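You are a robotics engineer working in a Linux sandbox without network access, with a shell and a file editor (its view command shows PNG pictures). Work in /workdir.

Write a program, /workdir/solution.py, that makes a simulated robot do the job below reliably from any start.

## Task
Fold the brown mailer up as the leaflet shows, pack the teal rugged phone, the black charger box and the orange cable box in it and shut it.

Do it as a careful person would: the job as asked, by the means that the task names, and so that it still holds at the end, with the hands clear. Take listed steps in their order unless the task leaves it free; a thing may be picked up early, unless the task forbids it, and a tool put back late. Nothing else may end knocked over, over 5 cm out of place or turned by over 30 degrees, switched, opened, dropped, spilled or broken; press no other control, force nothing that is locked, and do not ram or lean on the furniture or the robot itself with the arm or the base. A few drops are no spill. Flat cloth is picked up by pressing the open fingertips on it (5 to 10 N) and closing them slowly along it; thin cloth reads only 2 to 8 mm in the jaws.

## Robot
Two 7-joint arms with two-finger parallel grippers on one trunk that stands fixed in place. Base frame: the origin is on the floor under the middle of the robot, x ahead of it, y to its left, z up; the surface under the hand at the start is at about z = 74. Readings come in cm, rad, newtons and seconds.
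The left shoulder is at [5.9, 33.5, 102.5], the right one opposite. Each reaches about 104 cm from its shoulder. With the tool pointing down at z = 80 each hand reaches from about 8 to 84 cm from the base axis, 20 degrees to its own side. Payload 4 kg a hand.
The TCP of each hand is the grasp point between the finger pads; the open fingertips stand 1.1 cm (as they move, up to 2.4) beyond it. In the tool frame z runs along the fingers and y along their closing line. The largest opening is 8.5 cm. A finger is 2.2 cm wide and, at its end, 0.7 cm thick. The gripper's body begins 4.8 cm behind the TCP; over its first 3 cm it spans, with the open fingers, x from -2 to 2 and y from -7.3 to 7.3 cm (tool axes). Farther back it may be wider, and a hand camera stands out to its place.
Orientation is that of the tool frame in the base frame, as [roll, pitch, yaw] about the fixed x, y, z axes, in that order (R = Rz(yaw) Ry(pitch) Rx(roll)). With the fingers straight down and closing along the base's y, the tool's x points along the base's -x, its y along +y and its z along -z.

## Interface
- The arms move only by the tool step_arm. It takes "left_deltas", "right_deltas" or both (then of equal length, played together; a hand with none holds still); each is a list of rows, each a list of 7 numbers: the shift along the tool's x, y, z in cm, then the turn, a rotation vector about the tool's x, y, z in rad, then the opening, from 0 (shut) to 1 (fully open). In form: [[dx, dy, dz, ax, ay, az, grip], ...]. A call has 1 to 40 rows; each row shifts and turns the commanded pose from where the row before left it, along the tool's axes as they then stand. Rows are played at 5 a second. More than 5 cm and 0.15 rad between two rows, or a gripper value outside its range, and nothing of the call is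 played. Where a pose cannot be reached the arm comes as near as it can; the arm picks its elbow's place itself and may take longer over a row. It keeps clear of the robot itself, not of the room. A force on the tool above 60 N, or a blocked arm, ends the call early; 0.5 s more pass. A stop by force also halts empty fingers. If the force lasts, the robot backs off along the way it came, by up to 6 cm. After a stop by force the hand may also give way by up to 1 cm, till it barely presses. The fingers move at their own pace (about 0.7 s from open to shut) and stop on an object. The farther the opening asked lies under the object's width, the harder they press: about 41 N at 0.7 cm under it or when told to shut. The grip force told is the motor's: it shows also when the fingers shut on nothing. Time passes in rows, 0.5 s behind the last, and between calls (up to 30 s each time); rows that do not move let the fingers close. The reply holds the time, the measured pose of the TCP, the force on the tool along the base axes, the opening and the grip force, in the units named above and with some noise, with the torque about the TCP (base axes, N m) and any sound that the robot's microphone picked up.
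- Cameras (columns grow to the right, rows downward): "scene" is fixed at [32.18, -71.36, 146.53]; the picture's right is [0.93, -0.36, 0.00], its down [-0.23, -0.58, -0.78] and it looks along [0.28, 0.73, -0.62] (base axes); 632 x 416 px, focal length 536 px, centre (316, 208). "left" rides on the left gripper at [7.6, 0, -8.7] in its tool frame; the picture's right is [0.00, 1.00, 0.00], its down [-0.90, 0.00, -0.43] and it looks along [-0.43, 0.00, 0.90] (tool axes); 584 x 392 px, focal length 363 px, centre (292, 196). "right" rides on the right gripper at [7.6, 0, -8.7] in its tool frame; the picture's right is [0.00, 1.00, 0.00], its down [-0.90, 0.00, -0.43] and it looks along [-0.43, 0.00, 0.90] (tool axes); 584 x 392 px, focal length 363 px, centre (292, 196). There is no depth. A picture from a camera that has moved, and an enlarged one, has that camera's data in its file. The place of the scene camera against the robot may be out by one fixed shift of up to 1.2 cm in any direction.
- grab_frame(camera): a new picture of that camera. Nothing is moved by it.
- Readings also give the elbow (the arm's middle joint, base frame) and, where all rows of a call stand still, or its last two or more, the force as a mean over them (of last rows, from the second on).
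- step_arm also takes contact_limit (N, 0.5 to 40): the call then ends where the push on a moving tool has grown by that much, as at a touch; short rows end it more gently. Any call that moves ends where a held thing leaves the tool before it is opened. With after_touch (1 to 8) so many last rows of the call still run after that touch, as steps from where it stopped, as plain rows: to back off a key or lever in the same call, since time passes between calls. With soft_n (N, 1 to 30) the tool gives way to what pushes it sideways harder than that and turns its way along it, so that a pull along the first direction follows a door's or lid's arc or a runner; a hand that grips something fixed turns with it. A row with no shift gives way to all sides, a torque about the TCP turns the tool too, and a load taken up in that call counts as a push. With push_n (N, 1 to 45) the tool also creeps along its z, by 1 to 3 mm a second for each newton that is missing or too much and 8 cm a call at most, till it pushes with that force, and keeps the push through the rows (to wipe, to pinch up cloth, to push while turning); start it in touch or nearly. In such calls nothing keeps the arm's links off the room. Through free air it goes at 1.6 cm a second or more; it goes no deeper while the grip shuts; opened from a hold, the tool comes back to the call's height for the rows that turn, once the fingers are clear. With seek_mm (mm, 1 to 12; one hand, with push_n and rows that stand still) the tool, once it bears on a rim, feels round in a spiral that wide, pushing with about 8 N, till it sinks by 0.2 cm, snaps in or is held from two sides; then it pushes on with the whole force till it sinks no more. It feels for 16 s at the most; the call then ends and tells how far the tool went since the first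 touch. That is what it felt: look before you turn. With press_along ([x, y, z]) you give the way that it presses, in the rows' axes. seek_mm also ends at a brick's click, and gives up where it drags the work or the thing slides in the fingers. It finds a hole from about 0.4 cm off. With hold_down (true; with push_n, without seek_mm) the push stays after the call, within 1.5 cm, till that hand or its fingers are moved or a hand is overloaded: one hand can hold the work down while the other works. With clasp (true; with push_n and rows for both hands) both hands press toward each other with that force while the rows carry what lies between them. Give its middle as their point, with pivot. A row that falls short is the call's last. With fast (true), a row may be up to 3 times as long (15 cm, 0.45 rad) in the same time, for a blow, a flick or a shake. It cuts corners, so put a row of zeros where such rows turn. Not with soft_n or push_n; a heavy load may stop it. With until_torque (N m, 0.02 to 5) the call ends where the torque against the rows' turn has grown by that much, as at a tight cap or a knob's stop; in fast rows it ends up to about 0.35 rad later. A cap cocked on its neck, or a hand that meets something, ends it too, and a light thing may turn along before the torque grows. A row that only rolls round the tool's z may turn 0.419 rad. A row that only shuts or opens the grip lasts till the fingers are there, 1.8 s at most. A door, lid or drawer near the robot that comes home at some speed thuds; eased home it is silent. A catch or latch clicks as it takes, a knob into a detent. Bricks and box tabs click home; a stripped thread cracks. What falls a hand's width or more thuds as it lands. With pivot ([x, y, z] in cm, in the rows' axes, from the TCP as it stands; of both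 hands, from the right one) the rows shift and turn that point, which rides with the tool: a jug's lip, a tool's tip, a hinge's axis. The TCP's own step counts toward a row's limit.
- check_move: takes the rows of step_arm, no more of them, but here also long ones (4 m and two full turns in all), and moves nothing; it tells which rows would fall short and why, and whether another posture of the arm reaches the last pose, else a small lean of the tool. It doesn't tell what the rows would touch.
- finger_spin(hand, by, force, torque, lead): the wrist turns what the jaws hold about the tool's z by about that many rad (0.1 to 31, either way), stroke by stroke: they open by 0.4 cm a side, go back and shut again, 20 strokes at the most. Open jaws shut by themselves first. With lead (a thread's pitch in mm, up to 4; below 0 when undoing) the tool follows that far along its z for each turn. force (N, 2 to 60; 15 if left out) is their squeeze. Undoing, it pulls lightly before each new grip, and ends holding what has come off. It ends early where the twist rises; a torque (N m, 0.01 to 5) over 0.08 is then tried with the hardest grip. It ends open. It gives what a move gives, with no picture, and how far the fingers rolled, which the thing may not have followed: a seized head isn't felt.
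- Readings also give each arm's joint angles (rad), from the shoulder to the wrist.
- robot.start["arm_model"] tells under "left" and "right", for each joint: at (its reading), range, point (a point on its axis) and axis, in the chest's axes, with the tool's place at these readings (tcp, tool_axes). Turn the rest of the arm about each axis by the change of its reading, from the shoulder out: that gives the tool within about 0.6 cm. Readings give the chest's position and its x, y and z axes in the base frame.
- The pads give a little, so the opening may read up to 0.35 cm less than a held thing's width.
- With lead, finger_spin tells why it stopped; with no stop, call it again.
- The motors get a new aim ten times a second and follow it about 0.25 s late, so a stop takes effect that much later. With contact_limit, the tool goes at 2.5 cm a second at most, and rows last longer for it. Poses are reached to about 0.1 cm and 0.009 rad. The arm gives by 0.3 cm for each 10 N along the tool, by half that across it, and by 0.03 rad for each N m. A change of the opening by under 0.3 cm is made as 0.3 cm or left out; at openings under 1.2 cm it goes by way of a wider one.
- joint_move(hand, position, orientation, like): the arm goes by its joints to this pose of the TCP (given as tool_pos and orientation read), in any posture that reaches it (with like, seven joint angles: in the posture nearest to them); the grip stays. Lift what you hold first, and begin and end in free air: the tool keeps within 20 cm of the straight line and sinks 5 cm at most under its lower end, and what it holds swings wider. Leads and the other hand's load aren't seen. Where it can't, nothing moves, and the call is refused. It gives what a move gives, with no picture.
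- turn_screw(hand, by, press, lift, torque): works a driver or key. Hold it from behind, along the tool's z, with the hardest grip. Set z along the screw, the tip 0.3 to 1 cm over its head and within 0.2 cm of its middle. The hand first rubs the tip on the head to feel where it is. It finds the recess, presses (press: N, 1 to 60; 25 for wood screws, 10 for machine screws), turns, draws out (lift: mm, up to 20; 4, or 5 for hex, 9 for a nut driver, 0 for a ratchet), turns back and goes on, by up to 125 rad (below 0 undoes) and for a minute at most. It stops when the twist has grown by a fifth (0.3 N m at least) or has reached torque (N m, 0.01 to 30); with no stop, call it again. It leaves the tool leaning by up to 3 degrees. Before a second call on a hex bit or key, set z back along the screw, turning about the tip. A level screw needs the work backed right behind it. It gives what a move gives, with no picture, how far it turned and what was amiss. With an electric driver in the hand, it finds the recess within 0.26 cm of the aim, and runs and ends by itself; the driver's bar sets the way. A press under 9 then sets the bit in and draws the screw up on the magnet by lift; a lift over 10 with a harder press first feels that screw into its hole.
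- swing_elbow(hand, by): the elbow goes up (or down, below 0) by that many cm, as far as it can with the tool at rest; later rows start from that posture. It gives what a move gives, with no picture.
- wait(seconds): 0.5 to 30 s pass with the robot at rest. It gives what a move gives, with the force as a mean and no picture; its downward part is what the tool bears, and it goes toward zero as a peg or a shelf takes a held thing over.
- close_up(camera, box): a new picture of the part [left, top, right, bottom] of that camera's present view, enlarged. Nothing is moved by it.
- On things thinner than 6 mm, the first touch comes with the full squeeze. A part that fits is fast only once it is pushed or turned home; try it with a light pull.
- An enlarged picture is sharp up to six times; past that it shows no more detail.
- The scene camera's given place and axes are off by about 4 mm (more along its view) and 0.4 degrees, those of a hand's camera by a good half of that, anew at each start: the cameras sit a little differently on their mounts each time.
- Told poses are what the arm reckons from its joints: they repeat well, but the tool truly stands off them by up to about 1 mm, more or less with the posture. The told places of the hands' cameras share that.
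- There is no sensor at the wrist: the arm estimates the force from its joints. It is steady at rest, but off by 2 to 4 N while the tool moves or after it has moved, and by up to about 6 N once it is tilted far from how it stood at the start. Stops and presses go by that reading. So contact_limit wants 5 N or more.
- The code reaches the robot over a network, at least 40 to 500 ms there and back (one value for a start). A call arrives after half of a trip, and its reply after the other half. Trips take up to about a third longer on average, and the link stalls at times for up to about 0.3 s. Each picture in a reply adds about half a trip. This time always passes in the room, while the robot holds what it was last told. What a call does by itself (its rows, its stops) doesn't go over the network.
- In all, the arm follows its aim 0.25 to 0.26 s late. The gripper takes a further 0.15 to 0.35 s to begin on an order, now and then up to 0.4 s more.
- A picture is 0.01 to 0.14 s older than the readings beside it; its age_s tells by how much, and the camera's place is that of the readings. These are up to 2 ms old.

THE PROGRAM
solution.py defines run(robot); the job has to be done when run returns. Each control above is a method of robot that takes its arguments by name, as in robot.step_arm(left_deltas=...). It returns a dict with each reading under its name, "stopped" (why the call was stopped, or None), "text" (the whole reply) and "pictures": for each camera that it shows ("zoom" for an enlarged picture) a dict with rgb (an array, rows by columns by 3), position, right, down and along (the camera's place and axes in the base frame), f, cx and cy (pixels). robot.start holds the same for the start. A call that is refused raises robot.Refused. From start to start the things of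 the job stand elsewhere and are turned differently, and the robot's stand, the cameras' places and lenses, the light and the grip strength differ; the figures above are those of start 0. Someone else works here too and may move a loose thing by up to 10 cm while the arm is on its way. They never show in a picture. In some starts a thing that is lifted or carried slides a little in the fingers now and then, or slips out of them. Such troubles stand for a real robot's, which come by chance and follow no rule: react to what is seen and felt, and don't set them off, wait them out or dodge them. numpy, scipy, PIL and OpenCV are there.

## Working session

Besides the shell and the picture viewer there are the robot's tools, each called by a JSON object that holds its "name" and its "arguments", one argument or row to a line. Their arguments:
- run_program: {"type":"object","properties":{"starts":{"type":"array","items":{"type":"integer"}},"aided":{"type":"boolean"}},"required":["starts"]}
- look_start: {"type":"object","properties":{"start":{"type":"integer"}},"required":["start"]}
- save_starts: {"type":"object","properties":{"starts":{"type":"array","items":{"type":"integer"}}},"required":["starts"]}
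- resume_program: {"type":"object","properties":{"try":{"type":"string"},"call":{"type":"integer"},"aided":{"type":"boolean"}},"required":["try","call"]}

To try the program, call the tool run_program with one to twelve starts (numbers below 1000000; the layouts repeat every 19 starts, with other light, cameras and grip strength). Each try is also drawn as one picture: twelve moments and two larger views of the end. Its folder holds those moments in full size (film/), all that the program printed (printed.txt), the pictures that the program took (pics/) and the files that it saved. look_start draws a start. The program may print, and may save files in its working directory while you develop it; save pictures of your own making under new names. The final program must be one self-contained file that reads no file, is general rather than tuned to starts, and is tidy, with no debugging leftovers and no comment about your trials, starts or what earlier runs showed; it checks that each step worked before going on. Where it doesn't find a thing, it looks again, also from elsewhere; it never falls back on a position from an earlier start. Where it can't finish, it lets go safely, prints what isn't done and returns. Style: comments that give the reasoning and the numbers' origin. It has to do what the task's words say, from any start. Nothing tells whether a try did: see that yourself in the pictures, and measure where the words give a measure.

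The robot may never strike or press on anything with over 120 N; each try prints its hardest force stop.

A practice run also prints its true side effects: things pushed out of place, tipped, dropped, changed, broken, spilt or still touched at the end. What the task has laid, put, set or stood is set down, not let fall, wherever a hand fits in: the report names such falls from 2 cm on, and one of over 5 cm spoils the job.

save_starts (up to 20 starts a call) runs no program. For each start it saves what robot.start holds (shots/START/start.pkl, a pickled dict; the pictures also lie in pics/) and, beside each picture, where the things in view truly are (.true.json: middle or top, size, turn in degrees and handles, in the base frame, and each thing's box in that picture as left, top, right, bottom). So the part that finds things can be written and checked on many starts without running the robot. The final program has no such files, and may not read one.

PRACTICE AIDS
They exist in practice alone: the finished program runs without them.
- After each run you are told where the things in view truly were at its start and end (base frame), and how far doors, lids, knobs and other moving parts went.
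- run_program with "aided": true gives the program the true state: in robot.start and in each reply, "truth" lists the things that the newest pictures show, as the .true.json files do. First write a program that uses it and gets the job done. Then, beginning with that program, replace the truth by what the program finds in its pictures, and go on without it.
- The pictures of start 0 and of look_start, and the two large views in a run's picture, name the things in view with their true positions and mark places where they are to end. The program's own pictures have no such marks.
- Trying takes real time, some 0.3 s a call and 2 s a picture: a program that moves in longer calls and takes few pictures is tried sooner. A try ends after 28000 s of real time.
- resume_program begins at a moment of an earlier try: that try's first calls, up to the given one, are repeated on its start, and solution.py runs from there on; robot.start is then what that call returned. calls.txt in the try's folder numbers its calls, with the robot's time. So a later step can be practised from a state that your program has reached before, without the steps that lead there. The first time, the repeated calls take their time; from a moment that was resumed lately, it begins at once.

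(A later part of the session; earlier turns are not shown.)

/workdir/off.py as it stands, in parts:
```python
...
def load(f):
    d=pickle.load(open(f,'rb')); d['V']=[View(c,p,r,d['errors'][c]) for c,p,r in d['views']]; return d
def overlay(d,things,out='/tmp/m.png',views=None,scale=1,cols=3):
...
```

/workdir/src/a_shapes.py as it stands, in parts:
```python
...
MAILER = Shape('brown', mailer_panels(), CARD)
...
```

{"name": "run_program", "arguments": {
  "starts": [12,6,0,16],
  "aided": true
}}

```text
start 12: the program crashed; ended at 157 s after 57 calls; force stops 0; side effects: none; picture: runs/036_start12/film.png
truly, at the start (base frame, cm): brown mailer middle [60.1, -0.2, 74.1], turned 133.0 degrees; teal rugged phone middle [57.9, 33.8, 74.8], turned -49.0 degrees; brown mailer inside top [59.8, -0.5, 74.3], turned 133.0 degrees; black charger box middle [40.7, -30.0, 75.3], turned 83.0 degrees; orange cable box middle [65.6, -31.0, 74.9], turned -25.0 degrees; brown mailer right inner wall middle [46.4, 14.3, 74.1], turned to 0.0 degrees (shut 90.0, open 0.0); brown mailer right wall top middle [48.8, 11.8, 74.1], turned to 0.0 degrees (shut 90.0, open 0.0); brown mailer right outer wall middle [51.2, 9.2, 74.1], turned to -0.0 degrees (shut 90.0, open 0.0); brown mailer right back ear middle [45.3, 2.5, 74.1], turned to 0.0 degrees (shut 90.0, open 0.0); brown mailer right front ear middle [58.3, 14.7, 74.1], turned to -0.0 degrees (shut 90.0, open 0.0); brown mailer tuck flap middle [40.8, -18.4, 74.1], turned to -0.0 degrees (shut 90.0, open 0.0); brown mailer lid middle [47.0, -12.5, 74.1], turned to -0.0 degrees (shut 90.0, open 0.0); brown mailer right lid wing middle [39.4, -4.5, 74.1], turned to 0.0 degrees (shut 90.0, open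 0.0); brown mailer left lid wing middle [54.5, -20.6, 74.1], turned to 0.0 degrees (shut 90.0, open 0.0); brown mailer back wall middle [53.5, -6.4, 74.1], turned to -0.0 degrees (shut 90.0, open 0.0); brown mailer front wall middle [66.6, 5.9, 74.1], turned to 0.0 degrees (shut 90.0, open 0.0)
truly, at the end (base frame, cm): brown mailer middle [52.5, -3.5, 74.2], turned -124.0 degrees; teal rugged phone middle [57.9, 33.8, 74.8], turned -49.0 degrees; brown mailer inside top [52.8, -3.7, 74.3], turned -124.0 degrees; black charger box middle [40.8, -30.9, 75.3], turned 70.0 degrees; orange cable box middle [72.6, -32.2, 74.9], turned -41.0 degrees; brown mailer right inner wall middle [41.5, -20.1, 74.2], turned to 0.0 degrees (shut 90.0, open 0.0); brown mailer right wall top middle [43.4, -17.2, 74.2], turned to 0.1 degrees (shut 90.0, open 0.0); brown mailer right back ear middle [53.2, -18.5, 74.2], turned to 0.1 degrees (shut 90.0, open 0.0); black cased phone middle [67.6, 47.5, 79.7], turned -90.0 degrees; brown mailer right outer wall middle [45.3, -14.3, 74.1], turned to -0.0 degrees (shut 90.0, open 0.0); brown mailer right lid wing middle [61.4, -22.6, 74.2], turned to 0.1 degrees (shut 90.0, open 0.0); blue narrow plug middle [48.2, 45.3, 74.4], turned -90.0 degrees; brown mailer left inner wall middle [63.5, 13.1, 74.2], turned to -0.0 degrees (shut 90.0, open 0.0); brown mailer left front ear middle [51.7, 11.5, 74.2], turned to 0.1 degrees (shut 90.0, open 0.0); brown mailer left wall top middle [61.6, 10.3, 74.2], turned to 0.0 degrees (shut 90.0, open 0.0); blue wide plug middle [48.2, 49.7, 74.4], turned -90.0 degrees
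truly, parts that move: brown mailer right inner wall turns from 90 (shut) to 0 (open) degrees: 0 at the start, 0 to 0.3 on the way, 0 at the end; brown mailer right wall top turns from 90 (shut) to 0 (open) degrees: 0 at the start, -0.2 to 0.1 on the way, 0.1 at the end; brown mailer right outer wall turns from 90 (shut) to 0 (open) degrees: -0 at the start, -0 to -0 on the way, -0 at the end; brown mailer right back ear turns from 90 (shut) to 0 (open) degrees: 0 at the start, 0 to 0.1 on the way, 0.1 at the end; brown mailer right front ear turns from 90 (shut) to 0 (open) degrees: -0 at the start, -0 to 0.2 on the way, 0.2 at the end; brown mailer tuck flap turns from 90 (shut) to 0 (open) degrees: -0 at the start, -0 to -0 on the way, 0 at the end; brown mailer lid turns from 90 (shut) to 0 (open) degrees: -0 at the start, -0 to -0 on the way, 0 at the end; brown mailer right lid wing turns from 90 (shut) to 0 (open) degrees: 0 at the start, 0 to 0.1 on the way, 0.1 at the end
   teal r [ 57.7  33.8 131.3] [-0.2  0.   0.3]
   black  [ 40.7 -30.1  83.1] [ 0.  -0.1  0.1]
   orange [ 65.4 -30.8 155.2] [-0.2  0.2  0.2]
#13 t46 survey (59.9 -0.2 133) err -0.2 -0.0 0 [30.5  0. ]
#24 t75 look (56.5 -3.5 -160) err -0.1 0.0 0 q0.93
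   NOTE 29 ['stopped in row 12 (right hand): the held thing left the tool; the commanded pose is now the measured one']
#35 t100 look (54.1 -3.3 -147) err -0.1 -0.0 0 q0.94
   NOTE 40 ['stopped in row 14 (right hand): the held thing left the tool; the commanded pose is now the measured one']
#46 t127 look (52.7 -3.5 -134) err -0.2 0.0 0 q0.93
   NOTE 51 ['stopped in row 15 (right hand): the held thing left the tool; the commanded pose is now the measured one']
#57 t155 look (52.3 -3.5 -123) err -0.2 0.0 1 q0.94
Traceback (most recent call last):
  File "solution.py", line 1262, in run
    stage()
    ~~~~~^^
  File "solution.py", line 1243, in <lambda>
    yield 'front wall', lambda: self.step('folding the front wall', self.fold_front_wall, self.front_wall_stands)
                                ~~~~~~~~~^^^^^^^^^^^^^^^^^^^^^^^^^^^^^^^^^^^^^^^^^^^^^^^^^^^^^^^^^^^^^^^^^^^^^^^^
  File "solution.py", line 777, in step
    action()
    ~~~~~~^^
  File "solution.py", line 899, in fold_front_wall
    hand = self.pin_flat_blank()
  File "solution.py", line 893, in pin_flat_blank
    self.square_up(16, 1.5)
    ~~~~~~~~~~~~~~^^^^^^^^^
  File "solution.py", line 851, in square_up
    self.step('laying the blank square', lambda: self.slide_to(goal), check, 4)
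    ~~~~~~~~~^^^^^^^^^^^^^^^^^^^^^^^^^^^^^^^^^^^^^^^^^^^^^^^^^^^^^^^^^^^^^^^^^^
  File "solution.py", line 783, in step
    raise GiveUp(f'{name} did not work')
<run_path>.GiveUp: laying the blank square did not work

start 6: the program crashed; ended at 284 s after 144 calls; force stops 0; side effects: none; picture: runs/036_start6/film.png
truly, at the start (base frame, cm): brown mailer middle [33.1, -10.2, 74.1], turned -89.0 degrees; teal rugged phone middle [54.7, 18.4, 74.8], turned -168.0 degrees; brown mailer inside top [33.5, -10.2, 74.3], turned -89.0 degrees; black charger box middle [46.8, -47.7, 75.3], turned 167.0 degrees; orange cable box middle [59.0, -35.0, 74.9], turned 147.0 degrees; brown mailer left back ear middle [41.8, 2.1, 74.1], turned to 0.0 degrees (shut 90.0, open 0.0); brown mailer left outer wall middle [32.9, 2.8, 74.1], turned to -0.0 degrees (shut 90.0, open 0.0); brown mailer left wall top middle [32.8, 6.3, 74.1], turned to 0.0 degrees (shut 90.0, open 0.0); brown mailer left inner wall middle [32.7, 9.7, 74.1], turned to 0.0 degrees (shut 90.0, open 0.0); brown mailer back wall middle [42.2, -10.0, 74.1], turned to -0.0 degrees (shut 90.0, open 0.0); brown mailer left lid wing middle [50.9, 1.2, 74.1], turned to 0.0 degrees (shut 90.0, open 0.0); brown mailer left front ear middle [24.0, 1.8, 74.1], turned to -0.0 degrees (shut 90.0, open 0.0); brown mailer lid middle [51.0, -9.8, 74.1], turned to -0.0 degrees (shut 90.0, open 0.0); brown mailer front wall middle [24.1, -10.3, 74.1], turned to 0.0 degrees (shut 90.0, open 0.0); powerbank middle [42.0, -67.0, 75.5], turned -90.0 degrees; powerbank leaflet middle [72.4, -70.0, 87.3], turned -90.0 degrees
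truly, at the end (base frame, cm): brown mailer middle [44.2, -11.9, 74.2], turned -96.0 degrees; teal rugged phone middle [54.7, 18.4, 74.8], turned -168.0 degrees; brown mailer inside top [44.6, -12.0, 74.3], turned -96.0 degrees; black charger box middle [46.8, -47.7, 75.3], turned 167.0 degrees; orange cable box middle [59.0, -35.0, 74.9], turned 147.0 degrees; brown mailer right lid wing middle [52.1, -23.8, 85.8], turned to 0.1 degrees (shut 90.0, open 0.0); brown mailer right inner wall middle [42.2, -31.7, 74.2], turned to 0.0 degrees (shut 90.0, open 0.0); brown mailer right front ear middle [36.5, -23.3, 77.1], turned to -0.7 degrees (shut 90.0, open 0.0); brown mailer right wall top middle [42.5, -28.3, 74.2], turned to 0.1 degrees (shut 90.0, open 0.0); brown mailer left lid wing middle [54.3, -1.8, 85.8], turned to 0.1 degrees (shut 90.0, open 0.0); brown mailer right back ear middle [50.0, -24.7, 77.0], turned to -7.4 degrees (shut 90.0, open 0.0); brown mailer right outer wall middle [42.9, -24.9, 74.2], turned to 0.0 degrees (shut 90.0, open 0.0); brown mailer tuck flap middle [55.5, -13.1, 94.0], turned to -0.0 degrees (shut 90.0, open 0.0); brown mailer left inner wall middle [46.1, 7.9, 74.2], turned to 0.2 degrees (shut 90.0, open 0.0); brown mailer left wall top middle [45.8, 4.5, 74.2], turned to -0.2 degrees (shut 90.0, open 0.0); brown mailer lid middle [53.2, -12.8, 85.8], turned to -0.2 degrees (shut 90.0, open 0.0)
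truly, parts that move: brown mailer left back ear turns from 90 (shut) to 0 (open) degrees: 0 at the start, -22.4 to 74.7 on the way, 4 at the end; brown mailer left outer wall turns from 90 (shut) to 0 (open) degrees: -0 at the start, -0 to 0.6 on the way, -0 at the end; brown mailer left wall top turns from 90 (shut) to 0 (open) degrees: 0 at the start, -0.2 to 0 on the way, -0.2 at the end; brown mailer left inner wall turns from 90 (shut) to 0 (open) degrees: 0 at the start, 0 to 0.3 on the way, 0.2 at the end; brown mailer back wall turns from 90 (shut) to 0 (open) degrees: -0 at the start, -0 to 144.7 on the way, 74.7 at the end; brown mailer left lid wing turns from 90 (shut) to 0 (open) degrees: 0 at the start, 0 to 0.1 on the way, 0.1 at the end; brown mailer left front ear turns from 90 (shut) to 0 (open) degrees: -0 at the start, -7.6 to -0 on the way, -0.7 at the end; brown mailer lid turns from 90 (shut) to 0 (open) degrees: -0 at the start, -0.3 to 0.1 on the way, -0.2 at the end
pped in row 4 (left hand): the held thing left the tool; the commanded pose is now the measured one']
#24 t53 look (33.2 -9.5 -90) err -0.0 0.0 0 q0.93
   NOTE 30 ['stopped in row 3 (left hand): the held thing left the tool; the commanded pose is now the measured one']
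#36 t74 look (33.9 -7.4 -93) err -0.1 -0.0 0 q0.93
#47 t91 look (34.7 -6.5 -93) err -0.1 -0.0 -0 q0.93
#58 t108 look (35.3 -6.3 -92) err -0.1 0.0 -0 q0.93
#65 t116 look (35.3 -6.3 -92) err -0.1 -0.0 -0 q0.93
#78 t154 look (35.8 -6.2 -94) err -0.1 -0.1 0 front=81/81 q0.95
#99 t209 look (35.8 -6.3 -93) err -0.1 0.0 0 back=82/82 lbe=4/4 rbe=0/-8 q0.86
   NOTE 104 ['stopped in row 4 (left hand): the held thing left the tool; the commanded pose is now the measured one']
#110 t225 look (36.7 -7.2 -94) err -0.1 -0.0 0 back=80/80 q0.85
#121 t245 look (41.0 -11.2 -100) err -0.1 -0.0 -0 back=76/76 q0.87
#132 t265 look (42.9 -11.8 -98) err -0.1 -0.0 0 q0.90
   NOTE 138 ['stopped in row 2 (left hand): the held thing left the tool; the commanded pose is now the measured one']
#144 t283 look (44.0 -12.0 -95) err -0.2 -0.1 1 q0.91
Traceback (most recent call last):
  File "solution.py", line 1262, in run
    stage()
    ~~~~~^^
  File "solution.py", line 1246, in <lambda>
    yield 'ears', lambda: self.step('folding the ears', lambda: self.fold_ears(s), lambda: self.ears_are_in(s), 1)
                          ~~~~~~~~~^^^^^^^^^^^^^^^^^^^^^^^^^^^^^^^^^^^^^^^^^^^^^^^^^^^^^^^^^^^^^^^^^^^^^^^^^^^^^^^
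  File "solution.py", line 777, in step
    action()
    ~~~~~~^^
  File "solution.py", line 1246, in <lambda>
    yield 'ears', lambda: self.step('folding the ears', lambda: self.fold_ears(s), lambda: self.ears_are_in(s), 1)
                                                                ~~~~~~~~~~~~~~^^^
  File "solution.py", line 961, in fold_ears
    self.square_up(np.clip(47 - self.edge[0], 14, 26), 3)
    ~~~~~~~~~~~~~~^^^^^^^^^^^^^^^^^^^^^^^^^^^^^^^^^^^^^^^
  File "solution.py", line 851, in square_up
    self.step('laying the blank square', lambda: self.slide_to(goal), check, 4)
    ~~~~~~~~~^^^^^^^^^^^^^^^^^^^^^^^^^^^^^^^^^^^^^^^^^^^^^^^^^^^^^^^^^^^^^^^^^^
  File "solution.py", line 783, in step
    raise GiveUp(f'{name} did not work')
<run_path>.GiveUp: laying the blank square did not work

start 0: the program crashed; ended at 104 s after 61 calls; force stops 0; side effects: none; picture: runs/036_start0/film.png
truly, at the start (base frame, cm): brown mailer middle [48.4, 2.3, 74.1], turned -109.0 degrees; teal rugged phone middle [77.9, 25.4, 74.8], turned 133.0 degrees; brown mailer inside top [48.8, 2.2, 74.3], turned -109.0 degrees; black charger box middle [59.0, -28.4, 75.3], turned 136.0 degrees; orange cable box middle [76.9, -34.6, 74.9], turned 169.0 degrees; brown mailer left inner wall middle [54.9, 21.1, 74.1], turned to 0.0 degrees (shut 90.0, open 0.0); brown mailer left wall top middle [53.8, 17.9, 74.1], turned to -0.0 degrees (shut 90.0, open 0.0); brown mailer left outer wall middle [52.7, 14.6, 74.1], turned to -0.0 degrees (shut 90.0, open 0.0); brown mailer left front ear middle [43.9, 16.7, 74.1], turned to -0.0 degrees (shut 90.0, open 0.0); brown mailer left back ear middle [60.8, 10.9, 74.1], turned to 0.0 degrees (shut 90.0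, open 0.0); brown mailer right inner wall middle [41.9, -16.5, 74.1], turned to 0.0 degrees (shut 90.0, open 0.0); brown mailer right back ear middle [52.9, -12.0, 74.1], turned to -0.0 degrees (shut 90.0, open 0.0); brown mailer right wall top middle [43.0, -13.3, 74.1], turned to 0.0 degrees (shut 90.0, open 0.0); brown mailer right outer wall middle [44.1, -10.0, 74.1], turned to -0.0 degrees (shut 90.0, open 0.0); brown mailer front wall middle [39.9, 5.3, 74.1], turned to 0.0 degrees (shut 90.0, open 0.0); brown mailer right lid wing middle [61.8, -14.0, 74.1], turned to 0.0 degrees (shut 90.0, open 0.0)
truly, at the end (base frame, cm): brown mailer middle [49.0, 1.4, 74.2], turned -100.0 degrees; teal rugged phone middle [77.9, 25.4, 74.8], turned 133.0 degrees; brown mailer inside top [49.4, 1.4, 74.3], turned -100.0 degrees; black charger box middle [59.0, -28.4, 75.3], turned 136.0 degrees; orange cable box middle [76.9, -34.6, 74.9], turned 169.0 degrees; brown mailer right inner wall middle [45.6, -18.2, 74.2], turned to -0.0 degrees (shut 90.0, open 0.0); brown mailer left inner wall middle [52.4, 21.1, 74.2], turned to 0.1 degrees (shut 90.0, open 0.0); brown mailer right wall top middle [46.2, -14.8, 74.2], turned to 0.0 degrees (shut 90.0, open 0.0); brown mailer left wall top middle [51.8, 17.7, 74.2], turned to -0.1 degrees (shut 90.0, open 0.0); blue narrow plug middle [53.2, 45.3, 74.4], turned -90.0 degrees; brown mailer right outer wall middle [46.8, -11.4, 74.2], turned to 0.0 degrees (shut 90.0, open 0.0); brown mailer left outer wall middle [51.2, 14.3, 74.2], turned to 0.0 degrees (shut 90.0, open 0.0); brown mailer right back ear middle [55.7, -12.0, 74.2], turned to 0.0 degrees (shut 90.0, open 0.0); blue usb cable middle [45.1, 47.5, 74.2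]; blue wide plug middle [53.2, 49.7, 74.4], turned -90.0 degrees; brown mailer left front ear middle [42.3, 14.9, 74.2], turned to 0.0 degrees (shut 90.0, open 0.0)
truly, parts that move: brown mailer left inner wall turns from 90 (shut) to 0 (open) degrees: 0 at the start, 0 to 0.2 on the way, 0.1 at the end; brown mailer left wall top turns from 90 (shut) to 0 (open) degrees: -0 at the start, -0.2 to -0 on the way, -0.1 at the end; brown mailer left outer wall turns from 90 (shut) to 0 (open) degrees: -0 at the start, -0 to -0 on the way, 0 at the end; brown mailer left front ear turns from 90 (shut) to 0 (open) degrees: -0 at the start, -0 to -0 on the way, 0 at the end; brown mailer left back ear turns from 90 (shut) to 0 (open) degrees: 0 at the start, 0 to 0 on the way, 0 at the end; brown mailer right inner wall turns from 90 (shut) to 0 (open) degrees: 0 at the start, 0 to 0 on the way, -0 at the end; brown mailer right back ear turns from 90 (shut) to 0 (open) degrees: -0 at the start, -0 to -0 on the way, 0 at the end; brown mailer right wall top turns from 90 (shut) to 0 (open) degrees: 0 at the start, 0 to 0 on the way, 0 at the end
   teal r [ 77.8  25.3 133.4] [-0.1 -0.1  0.4]
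   black  [ 58.9 -28.4 136.8] [-0.1  0.   0.8]
   orange [ 76.8 -34.5 169.3] [-0.1  0.1  0.3]
#13 t42 survey (48.3 2.3 -109) err -0.1 -0.0 -0 [35.5  0. ]
   NOTE 19 ['stopped in row 3 (left hand): the held thing left the tool; the commanded pose is now the measured one']
#25 t58 look (48.6 1.8 -104) err -0.0 -0.0 0 q0.92
   NOTE 31 ['stopped in row 3 (left hand): the held thing left the tool; the commanded pose is now the measured one']
#37 t74 look (48.8 1.6 -101) err -0.0 -0.0 1 q0.93
   NOTE 43 ['stopped in row 3 (left hand): the held thing left the tool; the commanded pose is now the measured one']
#49 t89 look (48.9 1.4 -100) err -0.0 -0.1 -0 q0.94
   NOTE 55 ['stopped in row 2 (left hand): the held thing left the tool; the commanded pose is now the measured one']
#61 t103 look (48.9 1.4 -100) err -0.1 -0.0 0 q0.95
Traceback (most recent call last):
  File "solution.py", line 1262, in run
    stage()
    ~~~~~^^
  File "solution.py", line 1243, in <lambda>
    yield 'front wall', lambda: self.step('folding the front wall', self.fold_front_wall, self.front_wall_stands)
                                ~~~~~~~~~^^^^^^^^^^^^^^^^^^^^^^^^^^^^^^^^^^^^^^^^^^^^^^^^^^^^^^^^^^^^^^^^^^^^^^^^
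  File "solution.py", line 777, in step
    action()
    ~~~~~~^^
  File "solution.py", line 899, in fold_front_wall
    hand = self.pin_flat_blank()
  File "solution.py", line 893, in pin_flat_blank
    self.square_up(16, 1.5)
    ~~~~~~~~~~~~~~^^^^^^^^^
  File "solution.py", line 851, in square_up
    self.step('laying the blank square', lambda: self.slide_to(goal), check, 4)
    ~~~~~~~~~^^^^^^^^^^^^^^^^^^^^^^^^^^^^^^^^^^^^^^^^^^^^^^^^^^^^^^^^^^^^^^^^^^
  File "solution.py", line 783, in step
    raise GiveUp(f'{name} did not work')
<run_path>.GiveUp: laying the blank square did not work

start 16: the program crashed; ended at 295 s after 120 calls; force stops 0; side effects: mailer is still touched; picture: runs/036_start16/film.png
truly, at the start (base frame, cm): brown mailer middle [41.4, 8.6, 74.1], turned -98.0 degrees; teal rugged phone middle [56.2, 34.4, 74.8], turned -107.0 degrees; brown mailer inside top [41.8, 8.5, 74.3], turned -98.0 degrees; black charger box middle [65.7, -16.9, 75.3], turned -84.0 degrees; orange cable box middle [37.8, -25.9, 74.9], turned 179.0 degrees; brown mailer left back ear middle [51.9, 19.4, 74.1], turned to 0.0 degrees (shut 90.0, open 0.0); brown mailer left wall top middle [43.6, 24.9, 74.1], turned to 0.0 degrees (shut 90.0, open 0.0); brown mailer left outer wall middle [43.1, 21.4, 74.1], turned to -0.0 degrees (shut 90.0, open 0.0); brown mailer left inner wall middle [44.1, 28.3, 74.1], turned to 0.0 degrees (shut 90.0, open 0.0); brown mailer left lid wing middle [60.7, 17.1, 74.1], turned to 0.0 degrees (shut 90.0, open 0.0); brown mailer back wall middle [50.4, 7.4, 74.1], turned to -0.0 degrees (shut 90.0, open 0.0); brown mailer left front ear middle [34.2, 21.8, 74.1], turned to -0.0 degrees (shut 90.0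, open 0.0); brown mailer right back ear middle [48.7, -4.6, 74.1], turned to -0.0 degrees (shut 90.0, open 0.0); brown mailer right inner wall middle [38.8, -11.2, 74.1], turned to 0.0 degrees (shut 90.0, open 0.0); brown mailer right lid wing middle [57.8, -4.8, 74.1], turned to 0.0 degrees (shut 90.0, open 0.0); brown mailer right wall top middle [39.2, -7.8, 74.1], turned to 0.0 degrees (shut 90.0, open 0.0)
truly, at the end (base frame, cm): brown mailer middle [44.4, 4.6, 74.1], turned -86.0 degrees; teal rugged phone middle [56.2, 34.4, 74.8], turned -107.0 degrees; brown mailer inside top [44.8, 4.6, 74.3], turned -86.0 degrees; black charger box middle [65.7, -16.9, 75.3], turned -84.0 degrees; orange cable box middle [37.8, -25.9, 74.9], turned 179.0 degrees; brown mailer front wall middle [37.4, 4.1, 77.0], turned to 67.8 degrees (shut 90.0, open 0.0); brown mailer back wall middle [51.5, 5.1, 77.1], turned to 68.2 degrees (shut 90.0, open 0.0); brown mailer left outer wall middle [43.5, 17.6, 74.2], turned to 0.0 degrees (shut 90.0, open 0.0); brown mailer left front ear middle [36.5, 16.2, 76.9], turned to -0.7 degrees (shut 90.0, open 0.0); brown mailer left back ear middle [50.9, 17.2, 76.8], turned to -7.7 degrees (shut 90.0, open 0.0); brown mailer left wall top middle [43.3, 21.1, 74.2], turned to 0.1 degrees (shut 90.0, open 0.0); brown mailer right front ear middle [40.5, -5.3, 77.9], turned to 88.4 degrees (shut 90.0, open 0.0); brown mailer right back ear middle [49.7, -4.7, 77.9], turned to 86.4 degrees (shut 90.0, open 0.0); brown mailer lid middle [54.8, 5.4, 85.3], turned to -0.3 degrees (shut 90.0, open 0.0); brown mailer left lid wing middle [54.0, 16.4, 85.4], turned to 0.0 degrees (shut 90.0, open 0.0); brown mailer left inner wall middle [43.0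, 24.5, 74.2], turned to 0.0 degrees (shut 90.0, open 0.0)
truly, parts that move: brown mailer left back ear turns from 90 (shut) to 0 (open) degrees: 0 at the start, -19.9 to 0.1 on the way, -7.7 at the end; brown mailer left wall top turns from 90 (shut) to 0 (open) degrees: 0 at the start, 0 to 0.1 on the way, 0.1 at the end; brown mailer left outer wall turns from 90 (shut) to 0 (open) degrees: -0 at the start, -0 to -0 on the way, 0 at the end; brown mailer left inner wall turns from 90 (shut) to 0 (open) degrees: 0 at the start, 0 to 0 on the way, 0 at the end; brown mailer left lid wing turns from 90 (shut) to 0 (open) degrees: 0 at the start, 0 to 0 on the way, 0 at the end; brown mailer back wall turns from 90 (shut) to 0 (open) degrees: -0 at the start, -0 to 144.8 on the way, 68.2 at the end; brown mailer left front ear turns from 90 (shut) to 0 (open) degrees: -0 at the start, -14.9 to -0 on the way, -0.7 at the end; brown mailer right back ear turns from 90 (shut) to 0 (open) degrees: -0 at the start, -22.2 to 155.2 on the way, 86.4 at the end
   teal r [55.9 34.3 73.9] [-0.3 -0.1  0.9]
   black  [ 65.5 -17.   96.6] [-0.2 -0.1  0.6]
   orange [ 37.7 -25.9  -1.3] [-0.1  0.  -0.3]
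#13 t47 survey (41.3 8.5 -98) err -0.1 -0.1 0 [25.5  0. ]
#24 t64 look (41.0 6.3 -93) err -0.2 -0.0 0 q0.93
#31 t74 look (41.0 6.3 -93) err -0.2 -0.0 0 q0.92
#44 t114 look (41.4 6.2 -92) err -0.2 -0.0 0 front=0/6 q0.86
#57 t154 look (41.5 6.1 -92) err -0.2 -0.1 0 front=84/83 q0.93
#78 t214 look (41.6 6.3 -93) err -0.2 -0.0 0 back=81/82 lbe=0/-8 rbe=5/4 q0.90
   NOTE 83 ['stopped in row 6 (right hand): the held thing left the tool; the commanded pose is now the measured one']
#89 t232 look (42.8 5.4 -88) err -0.1 -0.0 -0 front=112/82 back=79/80 q0.69
   NOTE 95 ['stopped in row 3 (right hand): the held thing left the tool; the commanded pose is now the measured one']
#101 t252 look (44.2 4.6 -86) err -0.2 -0.1 0 front=121/82 q0.73
#108 t262 look (44.2 4.6 -86) err -0.2 -0.1 0 q0.73
#120 t293 look (44.2 4.6 -86) err -0.2 0.0 0 front=69/68 back=67/68 rfe=46/88 rbe=88/86 q0.90
Traceback (most recent call last):
  File "solution.py", line 1262, in run
    stage()
    ~~~~~^^
  File "solution.py", line 1246, in <lambda>
    yield 'ears', lambda: self.step('folding the ears', lambda: self.fold_ears(s), lambda: self.ears_are_in(s), 1)
                          ~~~~~~~~~^^^^^^^^^^^^^^^^^^^^^^^^^^^^^^^^^^^^^^^^^^^^^^^^^^^^^^^^^^^^^^^^^^^^^^^^^^^^^^^
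  File "solution.py", line 783, in step
    raise GiveUp(f'{name} did not work')
<run_path>.GiveUp: folding the ears did not work
```

```bash
cd /workdir; cat > /tmp/t.py <<'E'
exec(open('off.py').read())
F=sorted(glob.glob('runs/036_start16/look*.pkl'))
ims=[]
for f in (F[-5],F[-1]):
    d=load(f); ims.append(overlay(d,[(MAILER,d['state'])],None))
cv2.imwrite('/tmp/m.png',np.vstack(ims)[...,::-1])
E
python3 /tmp/t.py
```

```text
(no output)
```

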